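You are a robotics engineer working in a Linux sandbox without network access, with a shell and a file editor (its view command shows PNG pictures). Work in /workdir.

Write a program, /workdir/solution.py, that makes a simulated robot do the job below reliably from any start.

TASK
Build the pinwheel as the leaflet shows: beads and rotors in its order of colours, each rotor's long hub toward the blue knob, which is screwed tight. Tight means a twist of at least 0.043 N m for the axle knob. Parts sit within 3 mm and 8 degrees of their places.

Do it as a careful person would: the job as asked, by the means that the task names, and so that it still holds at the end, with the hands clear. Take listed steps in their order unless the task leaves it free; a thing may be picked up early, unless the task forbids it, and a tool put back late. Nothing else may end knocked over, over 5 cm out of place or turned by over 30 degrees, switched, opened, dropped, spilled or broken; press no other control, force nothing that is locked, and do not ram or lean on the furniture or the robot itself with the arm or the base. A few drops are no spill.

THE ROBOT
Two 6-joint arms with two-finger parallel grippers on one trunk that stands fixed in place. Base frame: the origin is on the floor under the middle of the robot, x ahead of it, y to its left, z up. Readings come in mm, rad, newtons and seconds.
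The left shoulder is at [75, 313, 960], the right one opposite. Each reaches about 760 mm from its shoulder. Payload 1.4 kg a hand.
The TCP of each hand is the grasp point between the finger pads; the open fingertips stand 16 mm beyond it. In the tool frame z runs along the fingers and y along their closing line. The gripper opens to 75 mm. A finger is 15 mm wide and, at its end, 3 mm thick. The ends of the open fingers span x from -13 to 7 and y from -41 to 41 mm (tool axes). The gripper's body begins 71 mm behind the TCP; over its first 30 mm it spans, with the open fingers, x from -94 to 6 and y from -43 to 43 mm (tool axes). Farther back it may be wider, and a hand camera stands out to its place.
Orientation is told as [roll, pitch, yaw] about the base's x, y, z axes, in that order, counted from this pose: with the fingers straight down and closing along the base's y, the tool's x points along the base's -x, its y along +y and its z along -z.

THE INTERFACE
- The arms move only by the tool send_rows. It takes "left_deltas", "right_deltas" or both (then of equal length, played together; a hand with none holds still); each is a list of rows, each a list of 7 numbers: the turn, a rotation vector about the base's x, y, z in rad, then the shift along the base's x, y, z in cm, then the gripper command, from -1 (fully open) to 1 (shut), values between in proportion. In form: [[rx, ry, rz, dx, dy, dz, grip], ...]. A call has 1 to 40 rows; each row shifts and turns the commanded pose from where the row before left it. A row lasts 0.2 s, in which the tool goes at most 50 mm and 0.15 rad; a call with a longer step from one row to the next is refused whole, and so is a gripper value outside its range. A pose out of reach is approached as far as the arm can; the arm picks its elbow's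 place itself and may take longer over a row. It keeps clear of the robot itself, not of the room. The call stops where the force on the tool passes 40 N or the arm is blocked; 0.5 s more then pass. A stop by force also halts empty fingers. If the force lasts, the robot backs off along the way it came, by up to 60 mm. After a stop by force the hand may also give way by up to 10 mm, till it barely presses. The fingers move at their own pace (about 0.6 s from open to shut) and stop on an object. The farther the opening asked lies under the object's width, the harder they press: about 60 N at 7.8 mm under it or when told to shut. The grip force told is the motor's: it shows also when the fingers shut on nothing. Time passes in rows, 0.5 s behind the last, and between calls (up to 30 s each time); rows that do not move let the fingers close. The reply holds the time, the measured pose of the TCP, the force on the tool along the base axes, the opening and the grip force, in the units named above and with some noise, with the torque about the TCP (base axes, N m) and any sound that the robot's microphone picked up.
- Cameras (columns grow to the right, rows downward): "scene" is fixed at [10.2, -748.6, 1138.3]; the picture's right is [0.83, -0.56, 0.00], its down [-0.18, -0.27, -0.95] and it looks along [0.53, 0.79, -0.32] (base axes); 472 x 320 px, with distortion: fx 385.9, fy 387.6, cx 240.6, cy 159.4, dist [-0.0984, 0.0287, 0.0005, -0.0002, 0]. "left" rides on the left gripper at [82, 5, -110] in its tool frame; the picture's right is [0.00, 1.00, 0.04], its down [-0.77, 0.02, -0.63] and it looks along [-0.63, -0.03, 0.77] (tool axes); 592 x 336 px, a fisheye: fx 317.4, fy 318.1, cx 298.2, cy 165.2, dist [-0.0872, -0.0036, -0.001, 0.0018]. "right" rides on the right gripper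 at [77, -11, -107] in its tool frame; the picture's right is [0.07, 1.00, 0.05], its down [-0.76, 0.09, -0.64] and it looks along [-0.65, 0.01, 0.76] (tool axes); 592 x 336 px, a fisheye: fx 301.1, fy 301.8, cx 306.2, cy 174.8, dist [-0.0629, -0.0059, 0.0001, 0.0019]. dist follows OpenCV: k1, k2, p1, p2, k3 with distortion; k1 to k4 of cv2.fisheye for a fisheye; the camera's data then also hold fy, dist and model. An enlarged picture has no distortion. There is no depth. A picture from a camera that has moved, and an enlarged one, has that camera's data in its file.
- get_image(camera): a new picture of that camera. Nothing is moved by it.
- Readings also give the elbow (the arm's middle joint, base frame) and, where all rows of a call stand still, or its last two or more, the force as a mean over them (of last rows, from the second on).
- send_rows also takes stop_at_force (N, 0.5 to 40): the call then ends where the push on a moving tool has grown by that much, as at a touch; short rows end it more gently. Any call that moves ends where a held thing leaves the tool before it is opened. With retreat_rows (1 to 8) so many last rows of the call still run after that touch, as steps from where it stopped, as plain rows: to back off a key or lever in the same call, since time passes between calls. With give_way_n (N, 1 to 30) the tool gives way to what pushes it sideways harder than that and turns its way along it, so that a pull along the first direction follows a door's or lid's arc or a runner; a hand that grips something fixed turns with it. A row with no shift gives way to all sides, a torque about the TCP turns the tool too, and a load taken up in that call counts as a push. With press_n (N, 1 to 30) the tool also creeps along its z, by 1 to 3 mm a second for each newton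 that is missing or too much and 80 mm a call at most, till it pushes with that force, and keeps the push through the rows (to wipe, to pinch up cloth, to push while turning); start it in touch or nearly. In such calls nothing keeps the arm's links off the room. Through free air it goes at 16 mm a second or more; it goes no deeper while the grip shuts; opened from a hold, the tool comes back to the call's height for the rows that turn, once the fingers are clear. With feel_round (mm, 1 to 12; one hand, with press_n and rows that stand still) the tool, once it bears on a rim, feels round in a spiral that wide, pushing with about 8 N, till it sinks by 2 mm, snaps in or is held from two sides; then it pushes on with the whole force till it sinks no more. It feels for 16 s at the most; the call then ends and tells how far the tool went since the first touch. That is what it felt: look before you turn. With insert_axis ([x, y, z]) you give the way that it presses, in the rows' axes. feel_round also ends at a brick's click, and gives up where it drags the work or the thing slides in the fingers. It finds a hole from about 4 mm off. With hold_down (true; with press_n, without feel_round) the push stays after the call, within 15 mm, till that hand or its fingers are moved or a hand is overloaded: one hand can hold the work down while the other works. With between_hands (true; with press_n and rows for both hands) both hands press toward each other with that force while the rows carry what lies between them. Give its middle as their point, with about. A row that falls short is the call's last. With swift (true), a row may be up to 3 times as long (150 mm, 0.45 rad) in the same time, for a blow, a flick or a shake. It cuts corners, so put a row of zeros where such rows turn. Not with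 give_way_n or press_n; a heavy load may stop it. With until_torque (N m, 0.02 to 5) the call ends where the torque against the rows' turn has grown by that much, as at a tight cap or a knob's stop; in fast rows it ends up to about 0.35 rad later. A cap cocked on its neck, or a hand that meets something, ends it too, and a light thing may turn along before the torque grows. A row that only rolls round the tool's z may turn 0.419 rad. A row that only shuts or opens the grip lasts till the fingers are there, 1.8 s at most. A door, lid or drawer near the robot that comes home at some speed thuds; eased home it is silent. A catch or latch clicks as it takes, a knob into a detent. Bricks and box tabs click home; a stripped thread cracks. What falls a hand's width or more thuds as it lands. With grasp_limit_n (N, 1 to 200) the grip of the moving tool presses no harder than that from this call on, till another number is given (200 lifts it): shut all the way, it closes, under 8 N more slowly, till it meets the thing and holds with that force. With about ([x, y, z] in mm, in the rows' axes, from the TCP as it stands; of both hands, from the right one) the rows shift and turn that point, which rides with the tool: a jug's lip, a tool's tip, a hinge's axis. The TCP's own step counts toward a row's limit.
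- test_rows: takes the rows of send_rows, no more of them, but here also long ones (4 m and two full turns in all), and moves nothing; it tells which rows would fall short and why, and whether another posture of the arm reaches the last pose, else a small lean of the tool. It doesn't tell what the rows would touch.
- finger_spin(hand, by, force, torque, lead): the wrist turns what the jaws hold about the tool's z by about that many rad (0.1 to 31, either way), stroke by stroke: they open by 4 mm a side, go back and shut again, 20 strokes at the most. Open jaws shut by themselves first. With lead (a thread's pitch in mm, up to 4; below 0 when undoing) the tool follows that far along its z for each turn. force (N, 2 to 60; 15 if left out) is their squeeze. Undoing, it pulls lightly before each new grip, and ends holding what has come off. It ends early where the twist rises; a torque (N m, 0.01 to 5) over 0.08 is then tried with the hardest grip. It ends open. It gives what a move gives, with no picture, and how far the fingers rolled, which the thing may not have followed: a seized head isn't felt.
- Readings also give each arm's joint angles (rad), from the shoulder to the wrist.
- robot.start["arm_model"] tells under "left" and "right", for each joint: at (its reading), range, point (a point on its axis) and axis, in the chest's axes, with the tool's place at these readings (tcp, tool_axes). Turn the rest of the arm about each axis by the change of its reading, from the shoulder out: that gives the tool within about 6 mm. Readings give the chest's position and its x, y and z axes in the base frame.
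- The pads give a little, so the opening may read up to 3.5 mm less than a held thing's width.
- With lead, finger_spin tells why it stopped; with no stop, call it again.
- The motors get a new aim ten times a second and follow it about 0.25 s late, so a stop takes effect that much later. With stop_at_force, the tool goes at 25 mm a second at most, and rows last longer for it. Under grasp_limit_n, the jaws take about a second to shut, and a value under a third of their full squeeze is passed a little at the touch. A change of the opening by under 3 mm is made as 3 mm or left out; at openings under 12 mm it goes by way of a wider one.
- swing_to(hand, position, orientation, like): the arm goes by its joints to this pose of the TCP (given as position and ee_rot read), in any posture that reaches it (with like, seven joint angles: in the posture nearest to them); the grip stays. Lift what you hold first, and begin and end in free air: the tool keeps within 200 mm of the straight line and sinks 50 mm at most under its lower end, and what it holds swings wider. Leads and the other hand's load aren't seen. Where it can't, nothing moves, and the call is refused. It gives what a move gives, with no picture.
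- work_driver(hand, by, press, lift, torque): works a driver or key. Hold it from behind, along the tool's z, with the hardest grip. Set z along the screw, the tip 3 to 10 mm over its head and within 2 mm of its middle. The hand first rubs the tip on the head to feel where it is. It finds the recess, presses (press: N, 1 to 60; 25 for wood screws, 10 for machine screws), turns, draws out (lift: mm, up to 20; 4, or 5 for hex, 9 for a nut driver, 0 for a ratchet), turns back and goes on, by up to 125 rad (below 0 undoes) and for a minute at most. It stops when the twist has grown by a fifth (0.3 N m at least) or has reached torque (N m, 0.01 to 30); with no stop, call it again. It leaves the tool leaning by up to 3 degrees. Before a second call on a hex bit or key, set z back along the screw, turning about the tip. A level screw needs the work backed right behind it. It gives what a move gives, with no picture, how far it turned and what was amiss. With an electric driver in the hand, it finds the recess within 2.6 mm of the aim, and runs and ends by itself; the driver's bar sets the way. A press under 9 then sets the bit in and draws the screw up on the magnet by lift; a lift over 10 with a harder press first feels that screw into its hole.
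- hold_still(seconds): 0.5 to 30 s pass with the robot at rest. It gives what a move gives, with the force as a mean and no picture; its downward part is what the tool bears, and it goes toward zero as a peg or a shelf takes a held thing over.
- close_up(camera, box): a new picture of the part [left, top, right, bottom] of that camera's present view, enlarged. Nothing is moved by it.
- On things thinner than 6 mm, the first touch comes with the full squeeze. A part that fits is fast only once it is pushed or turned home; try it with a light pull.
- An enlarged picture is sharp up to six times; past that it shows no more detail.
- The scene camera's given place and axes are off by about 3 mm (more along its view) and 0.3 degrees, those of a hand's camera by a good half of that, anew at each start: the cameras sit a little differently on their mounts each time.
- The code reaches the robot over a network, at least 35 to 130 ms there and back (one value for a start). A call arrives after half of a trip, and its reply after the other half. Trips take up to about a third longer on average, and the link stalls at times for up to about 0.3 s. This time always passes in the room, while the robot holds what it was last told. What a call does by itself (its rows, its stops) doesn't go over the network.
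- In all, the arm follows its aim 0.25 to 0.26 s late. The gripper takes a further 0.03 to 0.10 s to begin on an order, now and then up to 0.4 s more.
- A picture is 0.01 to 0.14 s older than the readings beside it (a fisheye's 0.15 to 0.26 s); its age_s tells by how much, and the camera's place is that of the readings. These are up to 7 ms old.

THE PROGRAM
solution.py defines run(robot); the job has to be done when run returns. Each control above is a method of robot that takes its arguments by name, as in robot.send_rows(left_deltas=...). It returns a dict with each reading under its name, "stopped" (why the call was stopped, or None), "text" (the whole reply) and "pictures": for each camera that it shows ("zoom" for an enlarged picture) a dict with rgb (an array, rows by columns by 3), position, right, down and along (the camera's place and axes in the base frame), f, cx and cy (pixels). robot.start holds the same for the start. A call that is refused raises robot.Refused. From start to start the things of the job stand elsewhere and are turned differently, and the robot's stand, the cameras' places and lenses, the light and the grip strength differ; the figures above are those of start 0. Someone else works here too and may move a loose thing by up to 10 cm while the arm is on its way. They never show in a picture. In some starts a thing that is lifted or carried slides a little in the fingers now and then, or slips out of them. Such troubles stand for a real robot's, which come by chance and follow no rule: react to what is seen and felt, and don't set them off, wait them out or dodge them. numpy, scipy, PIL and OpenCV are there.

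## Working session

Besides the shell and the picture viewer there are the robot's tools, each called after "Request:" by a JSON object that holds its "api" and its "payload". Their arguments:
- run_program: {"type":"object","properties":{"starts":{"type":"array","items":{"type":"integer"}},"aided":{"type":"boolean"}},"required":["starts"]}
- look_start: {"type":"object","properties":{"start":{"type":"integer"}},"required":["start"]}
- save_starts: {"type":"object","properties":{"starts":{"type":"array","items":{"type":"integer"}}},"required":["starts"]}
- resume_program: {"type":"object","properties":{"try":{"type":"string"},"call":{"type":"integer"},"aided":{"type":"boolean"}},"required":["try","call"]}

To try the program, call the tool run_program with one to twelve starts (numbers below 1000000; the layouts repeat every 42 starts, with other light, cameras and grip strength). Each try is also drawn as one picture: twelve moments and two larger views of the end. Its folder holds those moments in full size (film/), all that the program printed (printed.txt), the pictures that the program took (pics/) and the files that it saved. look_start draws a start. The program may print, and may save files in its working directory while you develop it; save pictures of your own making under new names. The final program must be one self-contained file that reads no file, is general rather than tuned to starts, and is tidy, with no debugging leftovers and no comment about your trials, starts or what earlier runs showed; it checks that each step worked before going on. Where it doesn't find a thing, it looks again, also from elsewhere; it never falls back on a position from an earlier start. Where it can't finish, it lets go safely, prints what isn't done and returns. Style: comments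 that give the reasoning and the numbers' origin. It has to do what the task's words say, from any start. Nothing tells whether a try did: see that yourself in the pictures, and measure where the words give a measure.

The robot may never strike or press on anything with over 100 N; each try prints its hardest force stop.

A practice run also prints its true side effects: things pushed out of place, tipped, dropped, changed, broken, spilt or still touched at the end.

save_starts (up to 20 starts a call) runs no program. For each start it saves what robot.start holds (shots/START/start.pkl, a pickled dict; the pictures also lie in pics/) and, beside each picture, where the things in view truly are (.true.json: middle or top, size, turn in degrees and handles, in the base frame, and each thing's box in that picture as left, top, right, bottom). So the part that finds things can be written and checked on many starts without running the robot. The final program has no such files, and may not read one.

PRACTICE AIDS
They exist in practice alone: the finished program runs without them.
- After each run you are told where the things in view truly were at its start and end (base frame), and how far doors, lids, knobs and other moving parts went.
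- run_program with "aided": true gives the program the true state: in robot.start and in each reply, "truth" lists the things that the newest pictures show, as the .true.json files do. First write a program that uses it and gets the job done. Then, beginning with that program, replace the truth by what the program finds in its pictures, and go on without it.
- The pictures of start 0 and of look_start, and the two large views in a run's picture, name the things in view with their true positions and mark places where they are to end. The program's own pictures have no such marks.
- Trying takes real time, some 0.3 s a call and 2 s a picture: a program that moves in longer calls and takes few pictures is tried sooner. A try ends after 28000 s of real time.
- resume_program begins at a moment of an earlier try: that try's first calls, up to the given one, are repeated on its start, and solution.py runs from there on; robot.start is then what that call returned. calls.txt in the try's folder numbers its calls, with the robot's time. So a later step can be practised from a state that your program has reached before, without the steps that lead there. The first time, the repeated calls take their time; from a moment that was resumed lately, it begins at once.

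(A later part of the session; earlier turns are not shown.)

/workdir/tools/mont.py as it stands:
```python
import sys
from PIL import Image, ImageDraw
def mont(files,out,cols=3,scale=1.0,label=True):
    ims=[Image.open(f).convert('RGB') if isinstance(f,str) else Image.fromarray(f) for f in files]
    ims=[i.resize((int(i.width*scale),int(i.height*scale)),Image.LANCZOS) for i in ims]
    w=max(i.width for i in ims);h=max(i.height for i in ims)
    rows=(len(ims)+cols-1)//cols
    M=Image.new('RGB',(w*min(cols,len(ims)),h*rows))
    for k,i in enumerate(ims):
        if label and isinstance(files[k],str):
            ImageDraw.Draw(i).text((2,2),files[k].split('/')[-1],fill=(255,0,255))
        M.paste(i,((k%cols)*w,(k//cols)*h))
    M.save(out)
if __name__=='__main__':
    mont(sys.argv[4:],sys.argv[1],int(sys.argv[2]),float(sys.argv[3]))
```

```bash
cd /workdir; cat > tools/kin.py <<'EOF'
import numpy as np
from scipy.spatial.transform import Rotation as Rot
R0=np.diag([-1.,1,-1])
def rv(v): return Rot.from_rotvec(v).as_matrix()
def lg(R): return Rot.from_matrix(R).as_rotvec()
def rpy(e): return Rot.from_euler('xyz',e).as_matrix()@R0
class Kin:
    def __init__(s,st,h):
        m=st['arm_model'][h]; k=[0,1,3,4,5,6]
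        C=np.array(st['chest axes']).T; c=np.array(st['chest position'])
        s.at=np.array(m['at'])[k]; s.rng=np.array(m['range'])[k]
        s.pt=np.array(m['point'])[k]@C.T+c; s.ax=np.array(m['axis'])[k]@C.T
        s.ax/=np.linalg.norm(s.ax,axis=1)[:,None]
        s.p=C@np.array(m['tcp'])+c; s.R=Rot.from_matrix(C@np.array(m['tool_axes']).T).as_matrix()
    def fk(s,q,full=False):
        R=np.eye(3);t=np.zeros(3);P=[];A=[]
        for i in range(6):
            P.append(R@s.pt[i]+t);A.append(R@s.ax[i])
            Ri=rv(s.ax[i]*(q[i]-s.at[i])); t=R@(s.pt[i]-Ri@s.pt[i])+t; R=R@Ri
        p=R@s.p+t
        if full: return p,R@s.R,np.array(P),np.array(A)
        return p,R@s.R
    def ik(s,p,R,q):
        q=np.array(q,float)
        for i in range(60):
            pp,RR,P,A=s.fk(q,True)
            e=np.r_[(p-pp)/200,lg(R@RR.T)]
            if np.abs(e).max()<1e-7: break
            J=np.vstack([np.cross(A,pp-P).T/200,A.T])
            d=np.linalg.solve(J.T@J+1e-5*np.eye(6),J.T@e)
            q+=d*min(1,0.3/np.abs(d).max())
        return q,np.abs(e).max()
EOF
python3 - <<'EOF'
import sys,pickle; sys.path.insert(0,'/workdir/tools')
from kin import *
np.set_printoptions(precision=1,suppress=True,linewidth=200)
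st=pickle.load(open('/workdir/shots/1/start.pkl','rb'))
K=Kin(st,'left')
for h in ['left','right']:
    k=Kin(st,h); print(k.fk([0,0,1.5708,0,1.5708,0],True))
L=pickle.load(open('/workdir/runs/004_start1/log.pkl','rb'))
cmd=np.array(st['left_position']);Rc=rpy(st['left_ee_rot'])
print(K.p,lg(K.R@Rc.T)*1000)
q=K.at
out=[]
for n,k,r,_,t in L:
    if n!='send_rows': continue
    cmd=cmd+np.sum(k['left_deltas'],0)[3:6]*10
    qc,_=K.ik(cmd,Rc,q); qm,_=K.ik(np.array(r['left_position']),rpy(r['left_ee_rot']),q)
    out.append((qc,qm))
for i in range(1,len(out)):
    if i<26 or i>42: print('dc',(out[i][0]-out[i-1][0])*1000,'  err',(out[i][1]-out[i][0])*1000)
EOF
```

```text
(array([ 565.3,  300.2, 1239.9]), array([[-0.,  0.,  1.],
       [ 0.,  1., -0.],
       [-1.,  0., -0.]]), array([[  60. ,  300.2,  919.1],
       [  80. ,  300.2,  960. ],
       [  80. ,  300.2, 1224. ],
       [ 325. ,  300.2, 1284. ],
       [ 399.1,  300.2, 1323.5],
       [ 434.3,  300.2, 1284. ]]), array([[ 0.,  0., -1.],
       [-0.,  1.,  0.],
       [-0.,  1., -0.],
       [-0.,  1., -0.],
       [ 0.,  0.,  1.],
       [-1.,  0.,  0.]]))
(array([ 565.3, -299.8, 1239.9]), array([[-0., -0.,  1.],
       [ 0.,  1.,  0.],
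       [-1.,  0., -0.]]), array([[  60. , -299.8,  919.1],
       [  80. , -299.8,  960. ],
       [  80.1, -299.7, 1224. ],
       [ 325. , -299.8, 1284. ],
       [ 399. , -299.8, 1323.5],
       [ 434.3, -299.8, 1284. ]]), array([[ 0.,  0.,  1.],
       [ 0.,  1.,  0.],
       [ 0.,  1.,  0.],
       [ 0.,  1.,  0.],
       [-0.,  0., -1.],
       [ 1.,  0., -0.]]))
[327.1 225.  970.4] [ 0.8 -0.4 -0.2]
dc [0. 0. 0. 0. 0. 0.]   err [ 0.  -0.5  0.5 -0.9  0.2  0. ]
dc [ -38.2  251.3  -90.3 -161.3   -0.3  -38.2]   err [ 5.3 -6.6  8.   4.4  3.  13.3]
dc [0. 0. 0. 0. 0. 0.]   err [ 4.5 -5.5  6.2  4.1  3.2 12.6]
dc [-0.5  3.7 -5.4  1.7 -0.  -0.5]   err [ 4.3 -5.   6.7  0.7  1.6 12.3]
dc [-0.5  3.7 -5.4  1.7 -0.  -0.5]   err [ 1.4 -5.2  4.5  0.2  2.2  9.4]
dc [-0.5  3.8 -5.4  1.7 -0.  -0.5]   err [ 1.6 -4.3  3.6  0.1  2.2  9.6]
dc [-0.5  3.8 -5.5  1.7 -0.  -0.5]   err [ 1.5 -3.4 -0.3 -0.7  3.   9.5]
dc [-0.5  3.8 -5.5  1.7 -0.  -0.5]   err [ 3.2 -5.5  5.9 -4.9  3.1 11.2]
dc [-0.5  3.8 -5.5  1.7 -0.  -0.5]   err [ 1.7 -5.5  3.7 -7.   1.9 10.7]
dc [-0.5  3.8 -5.5  1.8 -0.  -0.5]   err [ 1.3 -4.2  3.1 -7.6  1.9 10.2]
dc [-0.5  3.8 -5.6  1.8 -0.  -0.5]   err [ 1.8 -8.1  8.3 -9.   1.9 10.8]
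dc [-0.5  3.8 -5.6  1.8 -0.  -0.5]   err [  2.8  -5.8   7.4 -10.4   1.9  11.8]
dc [-0.5  3.8 -5.6  1.8 -0.  -0.5]   err [  1.7  -7.4   9.4 -10.8   1.9  10.7]
dc [ 0.5 -3.8  5.6 -1.8  0.   0.5]   err [ 0.5 -2.6  2.  -8.1  1.9  9.5]
dc [ 0.5 -3.8  5.6 -1.8  0.   0.5]   err [ 0.7  2.2 -1.4 -3.4  2.6  8.7]
dc [ 0.5 -3.8  5.6 -1.8  0.   0.5]   err [ 0.2  4.2 -3.4 -3.3  2.6  8.2]
dc [ 0.5 -3.8  5.5 -1.8  0.   0.5]   err [-1.   5.2 -1.3 -1.6  1.6  7. ]
dc [ 0.5 -3.8  5.5 -1.7  0.   0.5]   err [ 1.   6.6 -5.7  1.5  1.6  8. ]
dc [ 0.5 -3.8  5.5 -1.7  0.   0.5]   err [ 2.8  6.6 -3.1  2.2  3.   7.8]
dc [ 0.5 -3.8  5.5 -1.7  0.   0.5]   err [ 2.   4.5 -3.3  4.5  3.   7. ]
dc [ 0.5 -3.8  5.4 -1.7  0.   0.5]   err [ 0.3  7.8 -6.4  6.4  2.6  7.3]
dc [ 0.5 -3.7  5.4 -1.7  0.   0.5]   err [ 1.   7.6 -5.4  7.4  2.2  6. ]
dc [ 0.5 -3.7  5.4 -1.7  0.   0.5]   err [ 1.5  5.6 -1.6  5.7  2.2  4.5]
dc [-2.6 -0.8  1.1 -0.4 -0.  -2.6]   err [ 1.4  6.1 -1.5  5.1  2.2  7.4]
dc [-2.6 -0.8  1.1 -0.4 -0.  -2.6]   err [ 1.5  5.  -0.3  3.   2.6  9.5]
dc [ 2.6  0.8 -1.1  0.4  0.   2.6]   err [ 0.  -0.6  2.1  0.8  1.5 -9. ]
dc [ 0.  -0.8 -3.   3.7  0.   0. ]   err [ 0.3 -0.9  4.2 -2.9  1.9 -8.7]
dc [ 0.  -0.7 -3.   3.7  0.   0. ]   err [-1.5  0.   5.8 -4.5  1.7 -9.5]
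dc [ 0.  -0.7 -3.   3.7  0.   0. ]   err [ 0.3  0.2  4.2 -8.9  2.8 -7.7]
dc [ 0.  -0.7 -3.   3.7  0.   0. ]   err [-0.8  1.6 -1.4 -7.1  1.2 -7.8]
dc [ 0.  -0.7 -3.   3.7  0.   0. ]   err [ 0.5  2.8 -0.4 -7.   2.8 -7.5]
dc [ 0.  -0.7 -3.   3.7  0.   0. ]   err [ 0.3  1.9  0.5 -7.   2.8 -7.7]
dc [ 0.  -0.7 -3.1  3.7  0.   0. ]   err [ 0.   3.5  2.1 -8.2  2.5 -8. ]
dc [ 0.  -0.7 -3.1  3.7  0.   0. ]   err [-0.2  1.5  4.3 -7.5  2.3 -8.2]
dc [ 0.  -0.6 -3.1  3.7  0.   0. ]   err [ 0.   1.7  5.6 -7.   1.9 -7. ]
dc [ 0.  -0.6 -3.1  3.7  0.   0. ]   err [-0.6  2.8  4.8 -7.3  1.9 -7.6]
dc [-0.   0.6  3.1 -3.7 -0.  -0. ]   err [-0.5  3.1 -1.3 -1.5  1.9 -7.5]
dc [-0.   0.6  3.1 -3.7 -0.  -0. ]   err [-0.6  3.  -4.3  1.6  1.9 -7.6]
dc [-0.   0.7  3.1 -3.7 -0.  -0. ]   err [-0.8  3.  -5.6  4.9  1.5 -7.8]
dc [-0.   0.7  3.1 -3.7 -0.  -0. ]   err [ 0.2  2.1 -3.6  8.1  2.8 -6.8]
dc [-0.   0.7  3.  -3.7 -0.  -0. ]   err [-1.7  1.3 -4.1  9.3  2.8 -8.6]
dc [-0.   0.7  3.  -3.7 -0.  -0. ]   err [-0.4  0.8 -6.6 10.3  3.1 -7.4]
dc [-0.   0.7  3.  -3.7 -0.  -0. ]   err [ 0.5  0.  -4.9  9.6  3.1 -6.5]
dc [-0.   0.7  3.  -3.7 -0.  -0. ]   err [-0.  -1.  -6.3  7.5  1.9 -9. ]
dc [-0.   0.7  3.  -3.7 -0.  -0. ]   err [ 0.1 -0.9 -3.9  5.2  1.9 -6.9]
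dc [-0.   0.8  3.  -3.7 -0.  -0. ]   err [ 0.1 -2.4 -6.2  6.9  2.3 -6.9]
dc [ 196.4   94.  -139.7   47.1    1.4  196.4]   err [  2.2  -3.6   3.  -11.4  -2.9 -12.9]
dc [-196.4  -94.   139.7  -47.1   -1.4 -196.4]   err [ 1.5  1.1  1.6  7.   2.2 16.5]
dc [   0.  -20. -171.  191.    0.    0.]   err [ -0.4   2.3   5.2 -14.2   1.5   9.6]
dc [  -0.   20.  171. -191.   -0.   -0.]   err [ 0.9 -7.6  3.3 12.   2.6  9.9]
dc [ -23.8  198.8 -304.3  105.4   -0.2  -23.8]   err [  4.7  -7.8  10.5 -17.4   2.8  12.7]
dc [  23.8 -198.8  304.3 -105.4    0.2   23.8]   err [-0.3  6.1 -2.6 11.4  3.2 -7.3]
dc [0. 0. 0. 0. 0. 0.]   err [-0.   6.6 -2.7  5.6  2.2 -8. ]
```

```bash
cd /workdir; cat > tools/cam.py <<'EOF'
import numpy as np
def proj(pic,P,pos=None,R=None):
    if R is None: R=np.array([pic['right'],pic['down'],pic['along']]).T
    if pos is None: pos=np.array(pic['position'])
    c=(np.atleast_2d(P)-pos)@R
    m=pic.get('model'); 
    if m=='fisheye':
        r=np.hypot(c[:,0],c[:,1])+1e-12; th=np.arctan2(r,c[:,2]); k=pic['dist']
        td=th*(1+k[0]*th**2+k[1]*th**4+k[2]*th**6+k[3]*th**8); x=c[:,0]/r*td;y=c[:,1]/r*td
    else:
        x=c[:,0]/c[:,2];y=c[:,1]/c[:,2]
        if m=='radial':
            k=pic['dist'];r2=x*x+y*y;g=1+k[0]*r2+k[1]*r2**2+k[4]*r2**3
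            x,y=x*g+2*k[2]*x*y+k[3]*(r2+2*x*x),y*g+k[2]*(r2+2*y*y)+2*k[3]*x*y
    return np.c_[pic['f']*x+pic['cx'],pic.get('fy',pic['f'])*y+pic['cy']]
EOF
python3 - <<'EOF'
import sys,pickle,json; sys.path.insert(0,'/workdir/tools')
from kin import *; from cam import *
from scipy.optimize import least_squares
np.set_printoptions(precision=1,suppress=True,linewidth=200)
a=np.linspace(0,6.283,40)
def pts(t):
    c=np.array(t['centre']);s=t['size']
    ring=lambda r,z:c+np.c_[r*np.cos(a),r*np.sin(a),z+0*a]
    if t['name']=='large bead': return np.vstack([ring(s[0]/2,s[2]*.25),ring(s[0]/2,-s[2]*.25),ring(s[0]/2*.65,s[2]*.5),ring(s[0]/2*.65,-s[2]*.5)])
    if t['name'] in('axle spacer','axle knob'): return np.vstack([ring(s[0]/2,s[2]*.45),ring(s[0]/2,-s[2]*.45)])
    if t['name']=='pinwheel foot':
        return c+np.array([[i,j,k] for i in(-1,1) for j in(-1,1) for k in(-1,1)])*np.array(s)/2@rv([0,0,np.radians(t['yaw'])]).T
for s in range(20):
    st=pickle.load(open(f'/workdir/shots/{s}/start.pkl','rb'))
    for h in ['left','right','scene']:
        pic=st['pictures'][h]; T=[t for t in json.load(open(f'/workdir/shots/{s}/pics/000_{h}.true.json'))['things'] if 'box' in t and pts(t) is not None]
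        if len(T)<5: continue
        R=np.array([pic['right'],pic['down'],pic['along']]).T; tcp=np.array(st[h+'_position']) if h!='scene' else pic['position']
        def res(x):
            o=[]
            for t in T:
                D=rv(np.radians(x[:3])); u=proj(pic,pts(t),tcp+x[3:]+D@(pic['position']-tcp),D@R); o+=list(np.r_[u.min(0),u.max(0)]-t['box'])
            return np.r_[o,x[3:]/30]
        r=least_squares(res,np.zeros(6),loss='soft_l1'); r=least_squares(res,r.x,loss='cauchy',f_scale=0.7)
        if h!='scene' or s<3: print(s,h,len(T),'rot deg',r.x[:3],'tcp mm',r.x[3:],'med',np.median(np.abs(r.fun)).round(2))
EOF
```

```text
0 left 5 rot deg [-2.4 -0.8  0.7] tcp mm [ 4.7 -2.1 -2. ] med 0.25
0 right 6 rot deg [ 0.8 -1.3 -0.4] tcp mm [-7.   4.  -2.9] med 0.48
0 scene 5 rot deg [-0.1  0.6 -0.3] tcp mm [-4.6 -2.3 10.5] med 0.15
1 left 7 rot deg [-0.2  3.8 -0.9] tcp mm [-3.8  5.1  0.3] med 0.39
1 right 7 rot deg [ 1.  -2.1  1.2] tcp mm [-7.7  7.  -5.9] med 0.55
1 scene 6 rot deg [-0.  -0.8 -0.1] tcp mm [-10.6  -2.7  -1.1] med 0.15
2 left 7 rot deg [0.5 1.8 1.6] tcp mm [ 2.7  8.3 -1. ] med 0.57
2 right 7 rot deg [-0.9 -0.8 -1.9] tcp mm [-3.3  1.6 -5. ] med 0.53
2 scene 5 rot deg [ 0.2 -0.2  0.3] tcp mm [-1.5 -4.1 -3.1] med 0.17
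3 left 6 rot deg [ 0.9 -0.3 -1.3] tcp mm [ 1.2  4.4 -3.2] med 0.23
3 right 7 rot deg [-1.5  1.8 -1. ] tcp mm [4.  0.6 1.2] med 0.53
4 left 6 rot deg [-1.1 -2.7 -3.3] tcp mm [-12.8  -3.2  -7.4] med 0.54
4 right 6 rot deg [-3.7  0.2 -2.3] tcp mm [-7.6 -3.7 -6.1] med 0.36
5 left 7 rot deg [-0.9 -6.4  1.8] tcp mm [-3.7  0.4 -7.3] med 0.53
5 right 6 rot deg [ 0.1 -2.8  2.1] tcp mm [-4.8  2.1 -8.7] med 0.29
6 left 6 rot deg [0.9 3.3 6.7] tcp mm [-4.7  6.1 -5.8] med 0.35
6 right 7 rot deg [-0.3 -2.3 -1.7] tcp mm [3.2 2.8 2. ] med 0.44
7 left 6 rot deg [ 0.9 -2.9 -1.1] tcp mm [-4.  -0.5 -9.5] med 0.35
7 right 6 rot deg [ 1.5 -1.5  1.3] tcp mm [-6.1  1.9 -7.1] med 0.77
8 left 5 rot deg [-0.3 -2.   0.9] tcp mm [2.9 5.1 2.5] med 0.36
8 right 7 rot deg [-2.1  0.   0.9] tcp mm [ 0.7 -2.2 -5.5] med 0.63
9 left 7 rot deg [-1.9 -4.6 -1.6] tcp mm [ 0.3 -9.2  3.6] med 0.67
9 right 7 rot deg [-5.1  2.1  0.1] tcp mm [  3.2 -12.2   0.4] med 0.41
10 left 7 rot deg [ 3.9 -0.3 -3.8] tcp mm [ -2.    9.8 -12. ] med 0.69
10 right 7 rot deg [ 1.2  0.6 -1.3] tcp mm [-2.2  2.7 -2.1] med 0.5
11 left 6 rot deg [-0.3 -8.5 -2.3] tcp mm [-27.3  -8.9  -9. ] med 0.91
11 right 7 rot deg [-0.2 -1.9  0.4] tcp mm [-2.9  1.8 -3.7] med 0.73
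12 left 7 rot deg [ 4.2 -1.4  1. ] tcp mm [-2.7  6.  -3.7] med 0.38
12 right 7 rot deg [ 0.8 -3.2  0.3] tcp mm [3.7 7.8 0. ] med 0.41
13 left 7 rot deg [-0.  -1.9  0.8] tcp mm [-3.5  2.  -5.8] med 0.37
13 right 7 rot deg [ 1.4  3.2 -0.9] tcp mm [-2.  -0.8 -0.8] med 0.37
14 left 6 rot deg [ 1.9 -2.2 -5.3] tcp mm [-1.9  2.9 -6.5] med 0.64
14 right 7 rot deg [-3.7 -0.2  2.9] tcp mm [ -1.9 -10.2  -7. ] med 0.7
15 left 6 rot deg [-0.3  2.  -1.3] tcp mm [ 3.9  4.9 -1.8] med 0.5
15 right 7 rot deg [-1.9 -1.8  4.8] tcp mm [7.2 3.5 2.6] med 0.58
16 left 6 rot deg [ 2.  -3.   3.1] tcp mm [-17.2  -1.6 -10.2] med 0.39
16 right 7 rot deg [ 1.7 -1.1 -1.2] tcp mm [14.3 -4.   3.3] med 0.45
17 left 6 rot deg [-1.1 -0.7 -1. ] tcp mm [-0.6  4.5 -3.6] med 0.46
17 right 5 rot deg [ 1.8  3.1 -1.9] tcp mm [15.9  9.4 -3.9] med 0.33
18 left 6 rot deg [ 3.5 -1.   1.7] tcp mm [-0.9  4.4  1.2] med 0.3
18 right 7 rot deg [ 1.8  4.2 -3.8] tcp mm [ 4.3 10.7  0.6] med 0.39
19 left 7 rot deg [ 0.3 -1.7 -0.3] tcp mm [-8.6  3.7 -7.4] med 0.32
19 right 7 rot deg [ 3.  -1.   3.2] tcp mm [-9.3  7.5 -1.5] med 0.49
```

```bash
cd /workdir; python3 - <<'EOF'
import pickle,sys
sys.path.insert(0,'tools')
from mont import mont
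S=[pickle.load(open(f'shots/{s}/start.pkl','rb')) for s in range(20)]
mont([s['pictures']['left' if i%3 else 'right']['rgb'][:270,:470] for i,s in enumerate(S)],'v/a.png',4,1)
EOF
```

```text
(no output)
```

View /workdir/v/a.png

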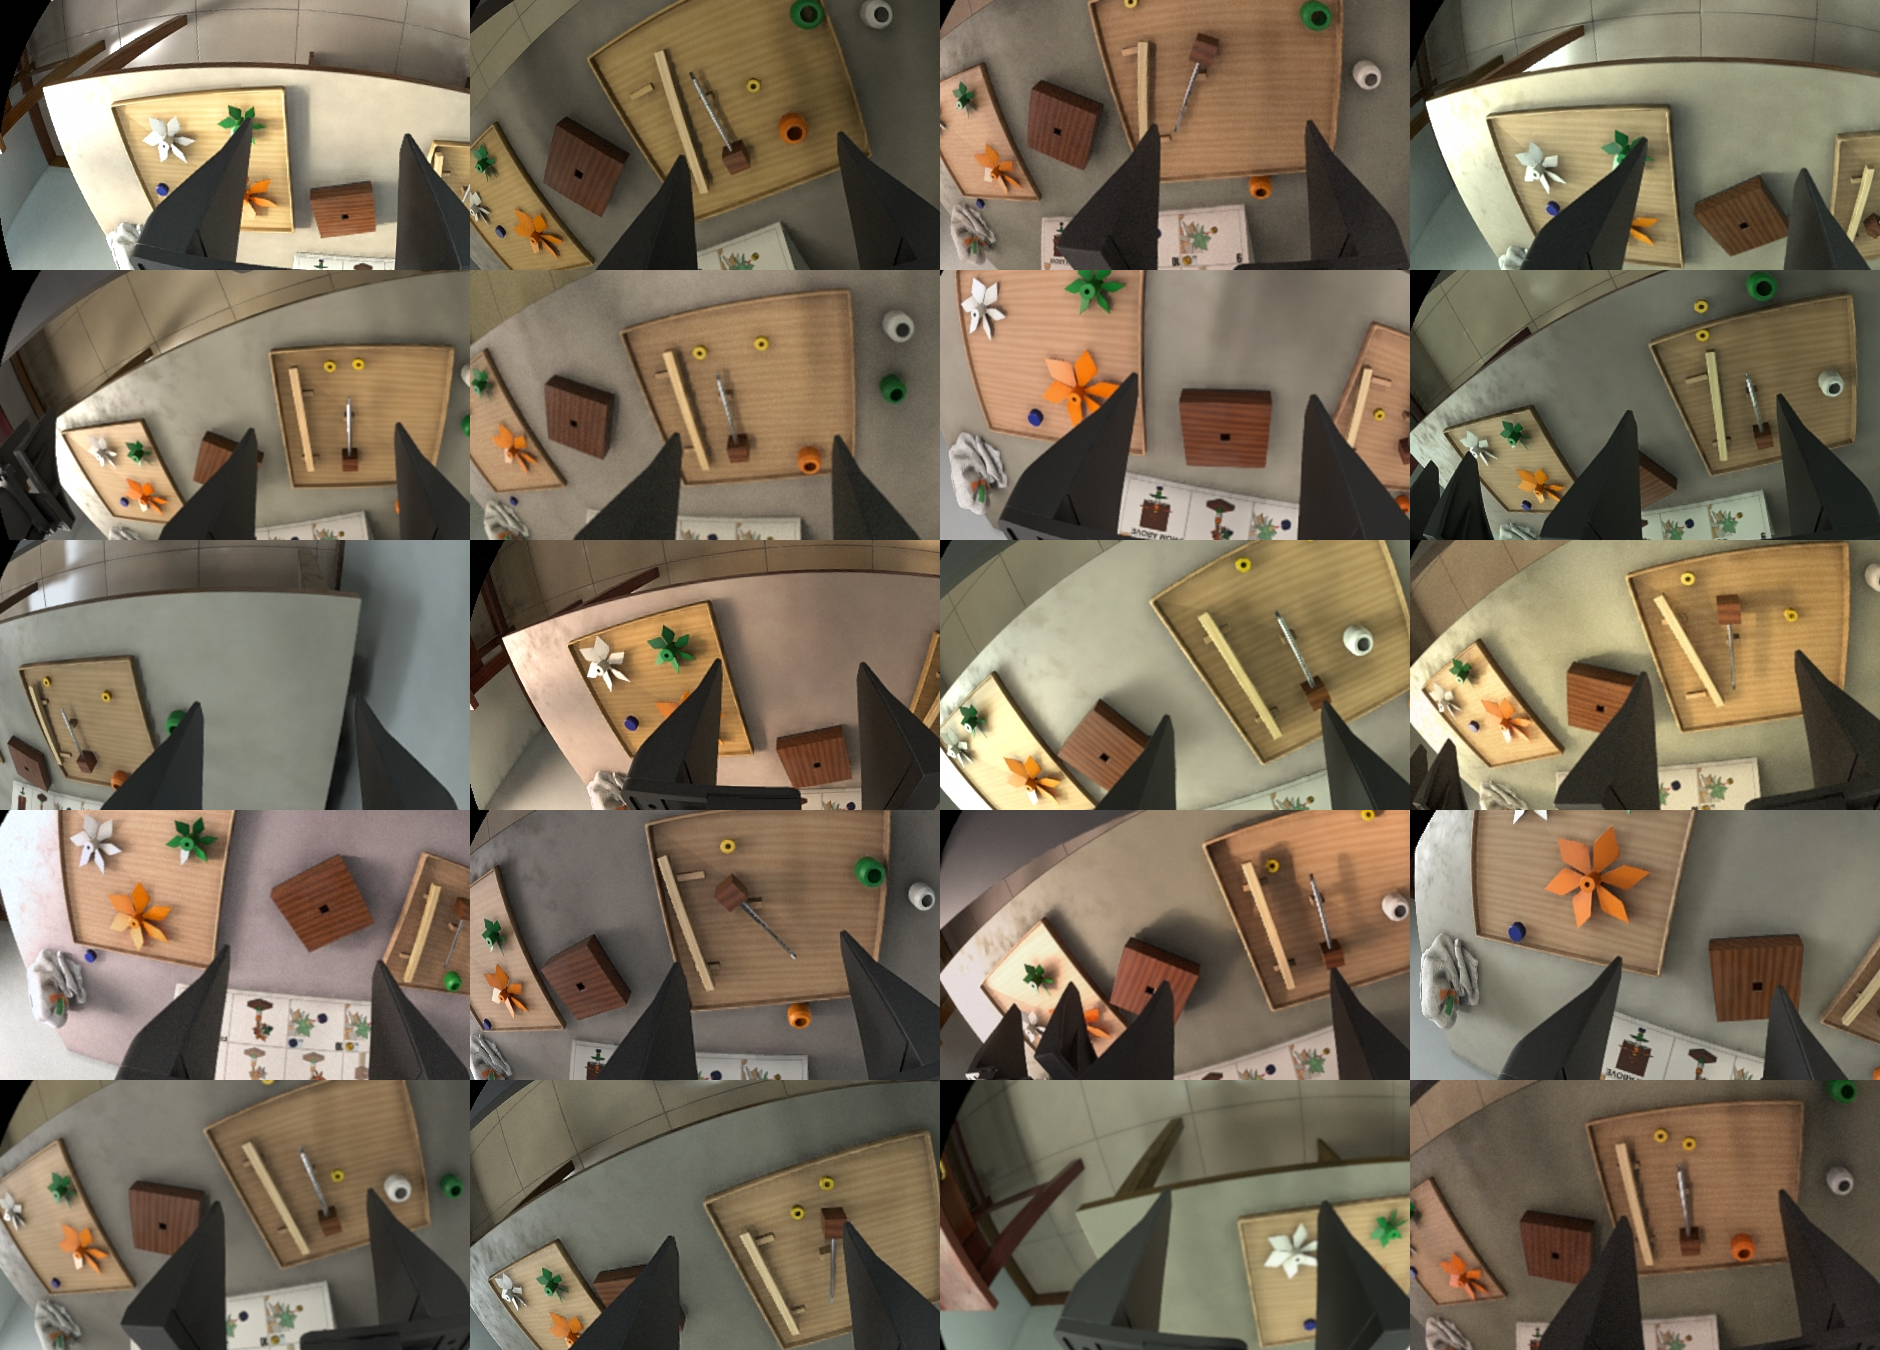

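```bash
cd /workdir; cat tools/kin.py tools/cam.py > solution.py; cat >> solution.py <<'EOF'
import pickle,time
LOG=[]
def run(robot):
    st=robot.start
    def call(name,**k):
        r=getattr(robot,name)(**k)
        LOG.append((name,k,r)); return r
    foot=[t for t in st['truth'] if t['name']=='pinwheel foot'][0]; F=np.array(foot['centre'])
    K={h:Kin(st,h) for h in('left','right')}
    Q={h:K[h].at.copy() for h in K}
    def go(h,q,grip=-1,slow=1):
        k=K[h]; n=int(np.ceil(np.abs(q-Q[h]).max()/0.05*slow))+1
        P=[k.fk(Q[h]+(q-Q[h])*t) for t in np.linspace(0,1,n+1)]
        rows=[[*lg(b[1]@a[1].T),*((b[0]-a[0])/10),grip] for a,b in zip(P,P[1:])]+[[0,0,0,0,0,0,grip]]*2
        for i in range(0,len(rows),40):
            r=call('send_rows',**{h+'_deltas':rows[i:i+40]})
            if r['stopped']: print('STOP',r['stopped'])
        Q[h]=q.copy(); return r
    park=lambda h:np.array([-0.2,0.,1.5,1.3,1.57,0])
    for h in K: go(h,park(h))
    rng=np.random.default_rng(0)
    corners=F+np.array([[i,j,k] for i in(-1,1) for j in(-1,1) for k in(-1,1)])*np.array(foot['size'])/2@rv([0,0,np.radians(foot['yaw'])]).T
    def zoom(cam,pic,P,m):
        u=proj(pic,P); lo=u.min(0)-m;hi=u.max(0)+m; H,W=pic['rgb'].shape[:2]
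        return call('close_up',camera=cam,box=[int(max(0,lo[0])),int(max(0,lo[1])),int(min(W,hi[0])),int(min(H,hi[1]))])
    zoom('scene',st['pictures']['scene'],corners,8)
    for h in K:
        k=K[h]; pic=st['pictures'][h]
        Rc=k.R.T@np.array([pic['right'],pic['down'],pic['along']]).T; pc=k.R.T@(pic['position']-k.p)
        qs=[]
        while len(qs)<26:
            q=rng.uniform([-0.3,-0.8,0.5,-1.4,0.3,-1.9],[1.2,1.4,2.8,1.45,2.8,1.9])
            p,R,P,A=k.fk(q,True)
            c=p+R@pc
            if p[2]<F[2]+130 or c[2]<F[2]+140 or P[4][2]<F[2]+200 or p[0]>F[0]+30 or P[4][0]>F[0]+60 or min(c[0],p[0])<230 or P[4][0]<200 or R[2,2]>0.1 or np.linalg.norm(c-F)>380 or p[1]*(1 if h=='left' else -1)<-100: continue
            u=proj(pic,corners,c,R@Rc); tips=proj(pic,[[0,-38,16],[0,38,16]],pc,Rc)
            inside=(u[:,1]<tips[:,1].min()-10)|((u[:,0]>tips[0,0]+10)&(u[:,0]<tips[1,0]-10)&(u[:,1]<230))
            if not inside.all() or u[:,1].min()<20 or u[:,0].min()<70 or u[:,0].max()>520: continue
            qs.append(q)
        i=0
        while qs:
            j=int(np.argmin([np.abs(q-Q[h]).sum() for q in qs])); q=qs.pop(j)
            mid=(q+Q[h])/2
            if min(k.fk(Q[h]+(q-Q[h])*t)[0][2] for t in np.linspace(0,1,9))<F[2]+90: go(h,mid+np.array([0,-0.15,-0.25,0,0,0]))
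            go(h,q)
            for rep in range(9 if i in(3,12) else 1):
                if rep: go(h,q+rng.uniform(-0.03,0.03,6),slow=3)
                g=call('get_image',camera=h)['pictures'][h]
                zoom(h,g,corners,25)
            if i in (2,6,10,14,18,22) and h=='right':
                p,R=k.fk(q); 
                try: zoom('scene',st['pictures']['scene'],p+np.array([[i,j,k] for i in(-110,100) for j in(-80,80) for k in(-200,20)])@R.T,0)
                except robot.Refused as e: print(e)
            i+=1
        go(h,Q[h]+np.array([0,-0.15,-0.25,0,0,0])); go(h,park(h))
    pickle.dump((st,LOG),open('log.pkl','wb'))
EOF
```

```text
(no output)
```

Request:
{"api": "run_program", "payload": {"starts": [0,5,6], "aided": true}}

```text
start 0: the program ran to its end; ended at 341 s after 268 calls; force stops 0; side effects: none; picture: runs/005_start0/film.png
truly, at the start (base frame, mm): pinwheel foot middle [577.0, -6.0, 760.0], turned -73.0 degrees; square stick middle [519.0, 154.0, 761.0], turned 106.0 degrees; axle block middle [531.0, 223.0, 763.0], turned -85.0 degrees; pinwheel rotor middle [562.0, -191.0, 763.0], turned 127.0 degrees; large bead middle [682.0, 378.0, 759.0], turned 26.0 degrees; pinwheel rotor middle [450.0, -319.0, 763.0], turned 27.0 degrees; large bead middle [543.0, 331.0, 764.0], turned 100.0 degrees; pinwheel rotor middle [414.0, -187.0, 763.0], turned 144.0 degrees; large bead middle [535.0, 425.0, 759.0], turned -146.0 degrees; axle spacer middle [489.0, 265.0, 754.0], turned 93.0 degrees; axle spacer middle [415.0, 263.0, 754.0], turned 145.0 degrees; axle knob middle [570.0, -360.0, 757.0], turned -179.0 degrees; rotor tray middle [518.0, -262.0, 752.0], turned -84.0 degrees
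truly, at the end (base frame, mm): pinwheel foot middle [577.0, -6.0, 760.0], turned -73.0 degrees; square stick middle [519.0, 154.0, 761.0], turned 106.0 degrees; axle block middle [531.0, 223.0, 763.0], turned -85.0 degrees; pinwheel rotor middle [562.0, -191.0, 763.0], turned 127.0 degrees; large bead middle [682.0, 378.0, 759.0], turned 26.0 degrees; pinwheel rotor middle [450.0, -319.0, 763.0], turned 27.0 degrees; large bead middle [543.0, 331.0, 764.0], turned 100.0 degrees; pinwheel rotor middle [414.0, -187.0, 763.0], turned 144.0 degrees; large bead middle [535.0, 425.0, 759.0], turned -146.0 degrees; axle knob middle [570.0, -360.0, 757.0], turned -179.0 degrees; rotor tray middle [518.0, -262.0, 752.0], turned -84.0 degrees; stick parts tray middle [523.0, 246.0, 754.0], turned -85.0 degrees

start 5: the program ran to its end; ended at 322 s after 267 calls; force stops 0; side effects: none; picture: runs/005_start5/film.png
truly, at the start (base frame, mm): pinwheel foot middle [485.0, 85.0, 751.0], turned -21.0 degrees; square stick middle [477.0, 258.0, 753.0], turned -81.0 degrees; axle block middle [476.0, 310.0, 755.0], turned -80.0 degrees; pinwheel rotor middle [562.0, -120.0, 754.0], turned -2.0 degrees; large bead middle [541.0, 414.0, 755.0], turned -31.0 degrees; pinwheel rotor middle [446.0, -262.0, 754.0], turned -19.0 degrees; large bead middle [348.0, 496.0, 750.0], turned 144.0 degrees; pinwheel rotor middle [414.0, -131.0, 754.0], turned -108.0 degrees; large bead middle [428.0, 506.0, 750.0], turned 77.0 degrees; axle spacer middle [383.0, 347.0, 745.0], turned -131.0 degrees; axle spacer middle [395.0, 279.0, 745.0], turned -42.0 degrees; axle knob middle [745.0, -259.0, 743.0], turned -21.0 degrees; stick parts tray middle [465.0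, 334.0, 746.0], turned -80.0 degrees; rotor tray middle [537.0, -202.0, 744.0], turned -76.0 degrees
truly, at the end (base frame, mm): pinwheel foot middle [485.0, 85.0, 751.0], turned -21.0 degrees; square stick middle [477.0, 258.0, 753.0], turned -81.0 degrees; axle block middle [476.0, 310.0, 755.0], turned -80.0 degrees; pinwheel rotor middle [562.0, -120.0, 754.0], turned -2.0 degrees; large bead middle [541.0, 414.0, 755.0], turned -31.0 degrees; pinwheel rotor middle [446.0, -262.0, 754.0], turned -19.0 degrees; large bead middle [348.0, 496.0, 750.0], turned 144.0 degrees; pinwheel rotor middle [414.0, -131.0, 754.0], turned -108.0 degrees; large bead middle [428.0, 506.0, 750.0], turned 77.0 degrees; axle spacer middle [383.0, 347.0, 745.0], turned -131.0 degrees; axle spacer middle [395.0, 279.0, 745.0], turned -42.0 degrees; axle knob middle [745.0, -259.0, 743.0], turned -21.0 degrees; stick parts tray middle [465.0, 334.0, 746.0], turned -80.0 degrees; rotor tray middle [537.0, -202.0, 744.0], turned -76.0 degrees

start 6: the program ran to its end; ended at 355 s after 268 calls; force stops 0; side effects: none; picture: runs/005_start6/film.png
truly, at the start (base frame, mm): pinwheel foot middle [553.0, -158.0, 747.0], turned -84.0 degrees; square stick middle [528.0, 5.0, 747.0], turned 97.0 degrees; axle block middle [505.0, 89.0, 751.0], turned -66.0 degrees; pinwheel rotor middle [515.0, -352.0, 749.0], turned 35.0 degrees; large bead middle [690.0, 176.0, 746.0], turned -150.0 degrees; pinwheel rotor middle [385.0, -504.0, 749.0], turned -55.0 degrees; large bead middle [552.0, 285.0, 746.0], turned -25.0 degrees; pinwheel rotor middle [373.0, -317.0, 749.0], turned 144.0 degrees; large bead middle [421.0, 297.0, 746.0], turned 3.0 degrees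; axle spacer middle [503.0, 37.0, 741.0], turned 50.0 degrees; axle spacer middle [373.0, 98.0, 736.0], turned 180.0 degrees; axle knob middle [570.0, -444.0, 743.0], turned -75.0 degrees; stick parts tray middle [519.0, 107.0, 742.0], turned -93.0 degrees; rotor tray middle [464.0, -415.0, 739.0], turned -92.0 degrees
truly, at the end (base frame, mm): pinwheel foot middle [553.0, -158.0, 747.0], turned -84.0 degrees; square stick middle [528.0, 5.0, 747.0], turned 97.0 degrees; axle block middle [505.0, 89.0, 751.0], turned -66.0 degrees; pinwheel rotor middle [515.0, -352.0, 749.0], turned 35.0 degrees; large bead middle [690.0, 176.0, 746.0], turned -150.0 degrees; pinwheel rotor middle [385.0, -504.0, 749.0], turned -55.0 degrees; large bead middle [552.0, 285.0, 746.0], turned -25.0 degrees; pinwheel rotor middle [373.0, -317.0, 749.0], turned 144.0 degrees; large bead middle [421.0, 297.0, 746.0], turned 3.0 degrees; axle spacer middle [503.0, 37.0, 741.0], turned 50.0 degrees; axle spacer middle [373.0, 98.0, 736.0], turned 180.0 degrees; axle knob middle [570.0, -444.0, 743.0], turned -75.0 degrees; rotor tray middle [464.0, -415.0, 739.0], turned -92.0 degrees; stick parts tray middle [519.0, 107.0, 742.0], turned -93.0 degrees
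```

```bash
cd /workdir; ls -la runs/*/log.pkl; df -h /workdir; du -sh runs
```

```text
-rw-r--r-- 1 agent agent    141405 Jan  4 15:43 runs/004_start1/log.pkl
-rw-r--r-- 1 agent agent 144261664 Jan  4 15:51 runs/005_start0/log.pkl
-rw-r--r-- 1 agent agent 144253690 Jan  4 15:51 runs/005_start5/log.pkl
-rw-r--r-- 1 agent agent 144270451 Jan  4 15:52 runs/005_start6/log.pkl
Filesystem      Size  Used Avail Use% Mounted on
/dev/vda        252G  2.0G   80G   3% /
621M	runs
```

```bash
cd /workdir; cat runs/005*/printed.txt | head; python3 - <<'EOF'
import pickle,sys
sys.path.insert(0,'tools')
from mont import mont
st,L=pickle.load(open('runs/005_start5/log.pkl','rb'))
mont([r['pictures']['zoom']['rgb'] for n,k,r in L if n=='close_up' and k['camera']=='scene'][1:],'v/a.png',3,1)
Z=[(k,r['pictures']['zoom']) for n,k,r in L if n=='close_up' and k['camera']!='scene']
for k,z in Z[:4]: print(k,z['rgb'].shape,z['f'],z['cx'],z['cy'])
A=[z['rgb'] for k,z in Z[::11]]
st,L=pickle.load(open('runs/005_start0/log.pkl','rb'))
Z=[(k,r['pictures']['zoom']) for n,k,r in L if n=='close_up' and k['camera']!='scene']
mont(A+[z['rgb'] for k,z in Z[::12]],'v/b.png',5,0.5)
EOF
```

```text
{'camera': 'left', 'box': [80, 25, 235, 177]} (592, 592, 3) 840.3 711.6 546.7
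{'camera': 'left', 'box': [330, 14, 487, 162]} (592, 592, 3) 785.0 -125.7 579.2
{'camera': 'left', 'box': [197, 5, 404, 206]} (592, 592, 3) 760.2 230.4 492.6
{'camera': 'left', 'box': [199, 17, 344, 166]} (592, 592, 3) 1103.3 330.3 610.1
```

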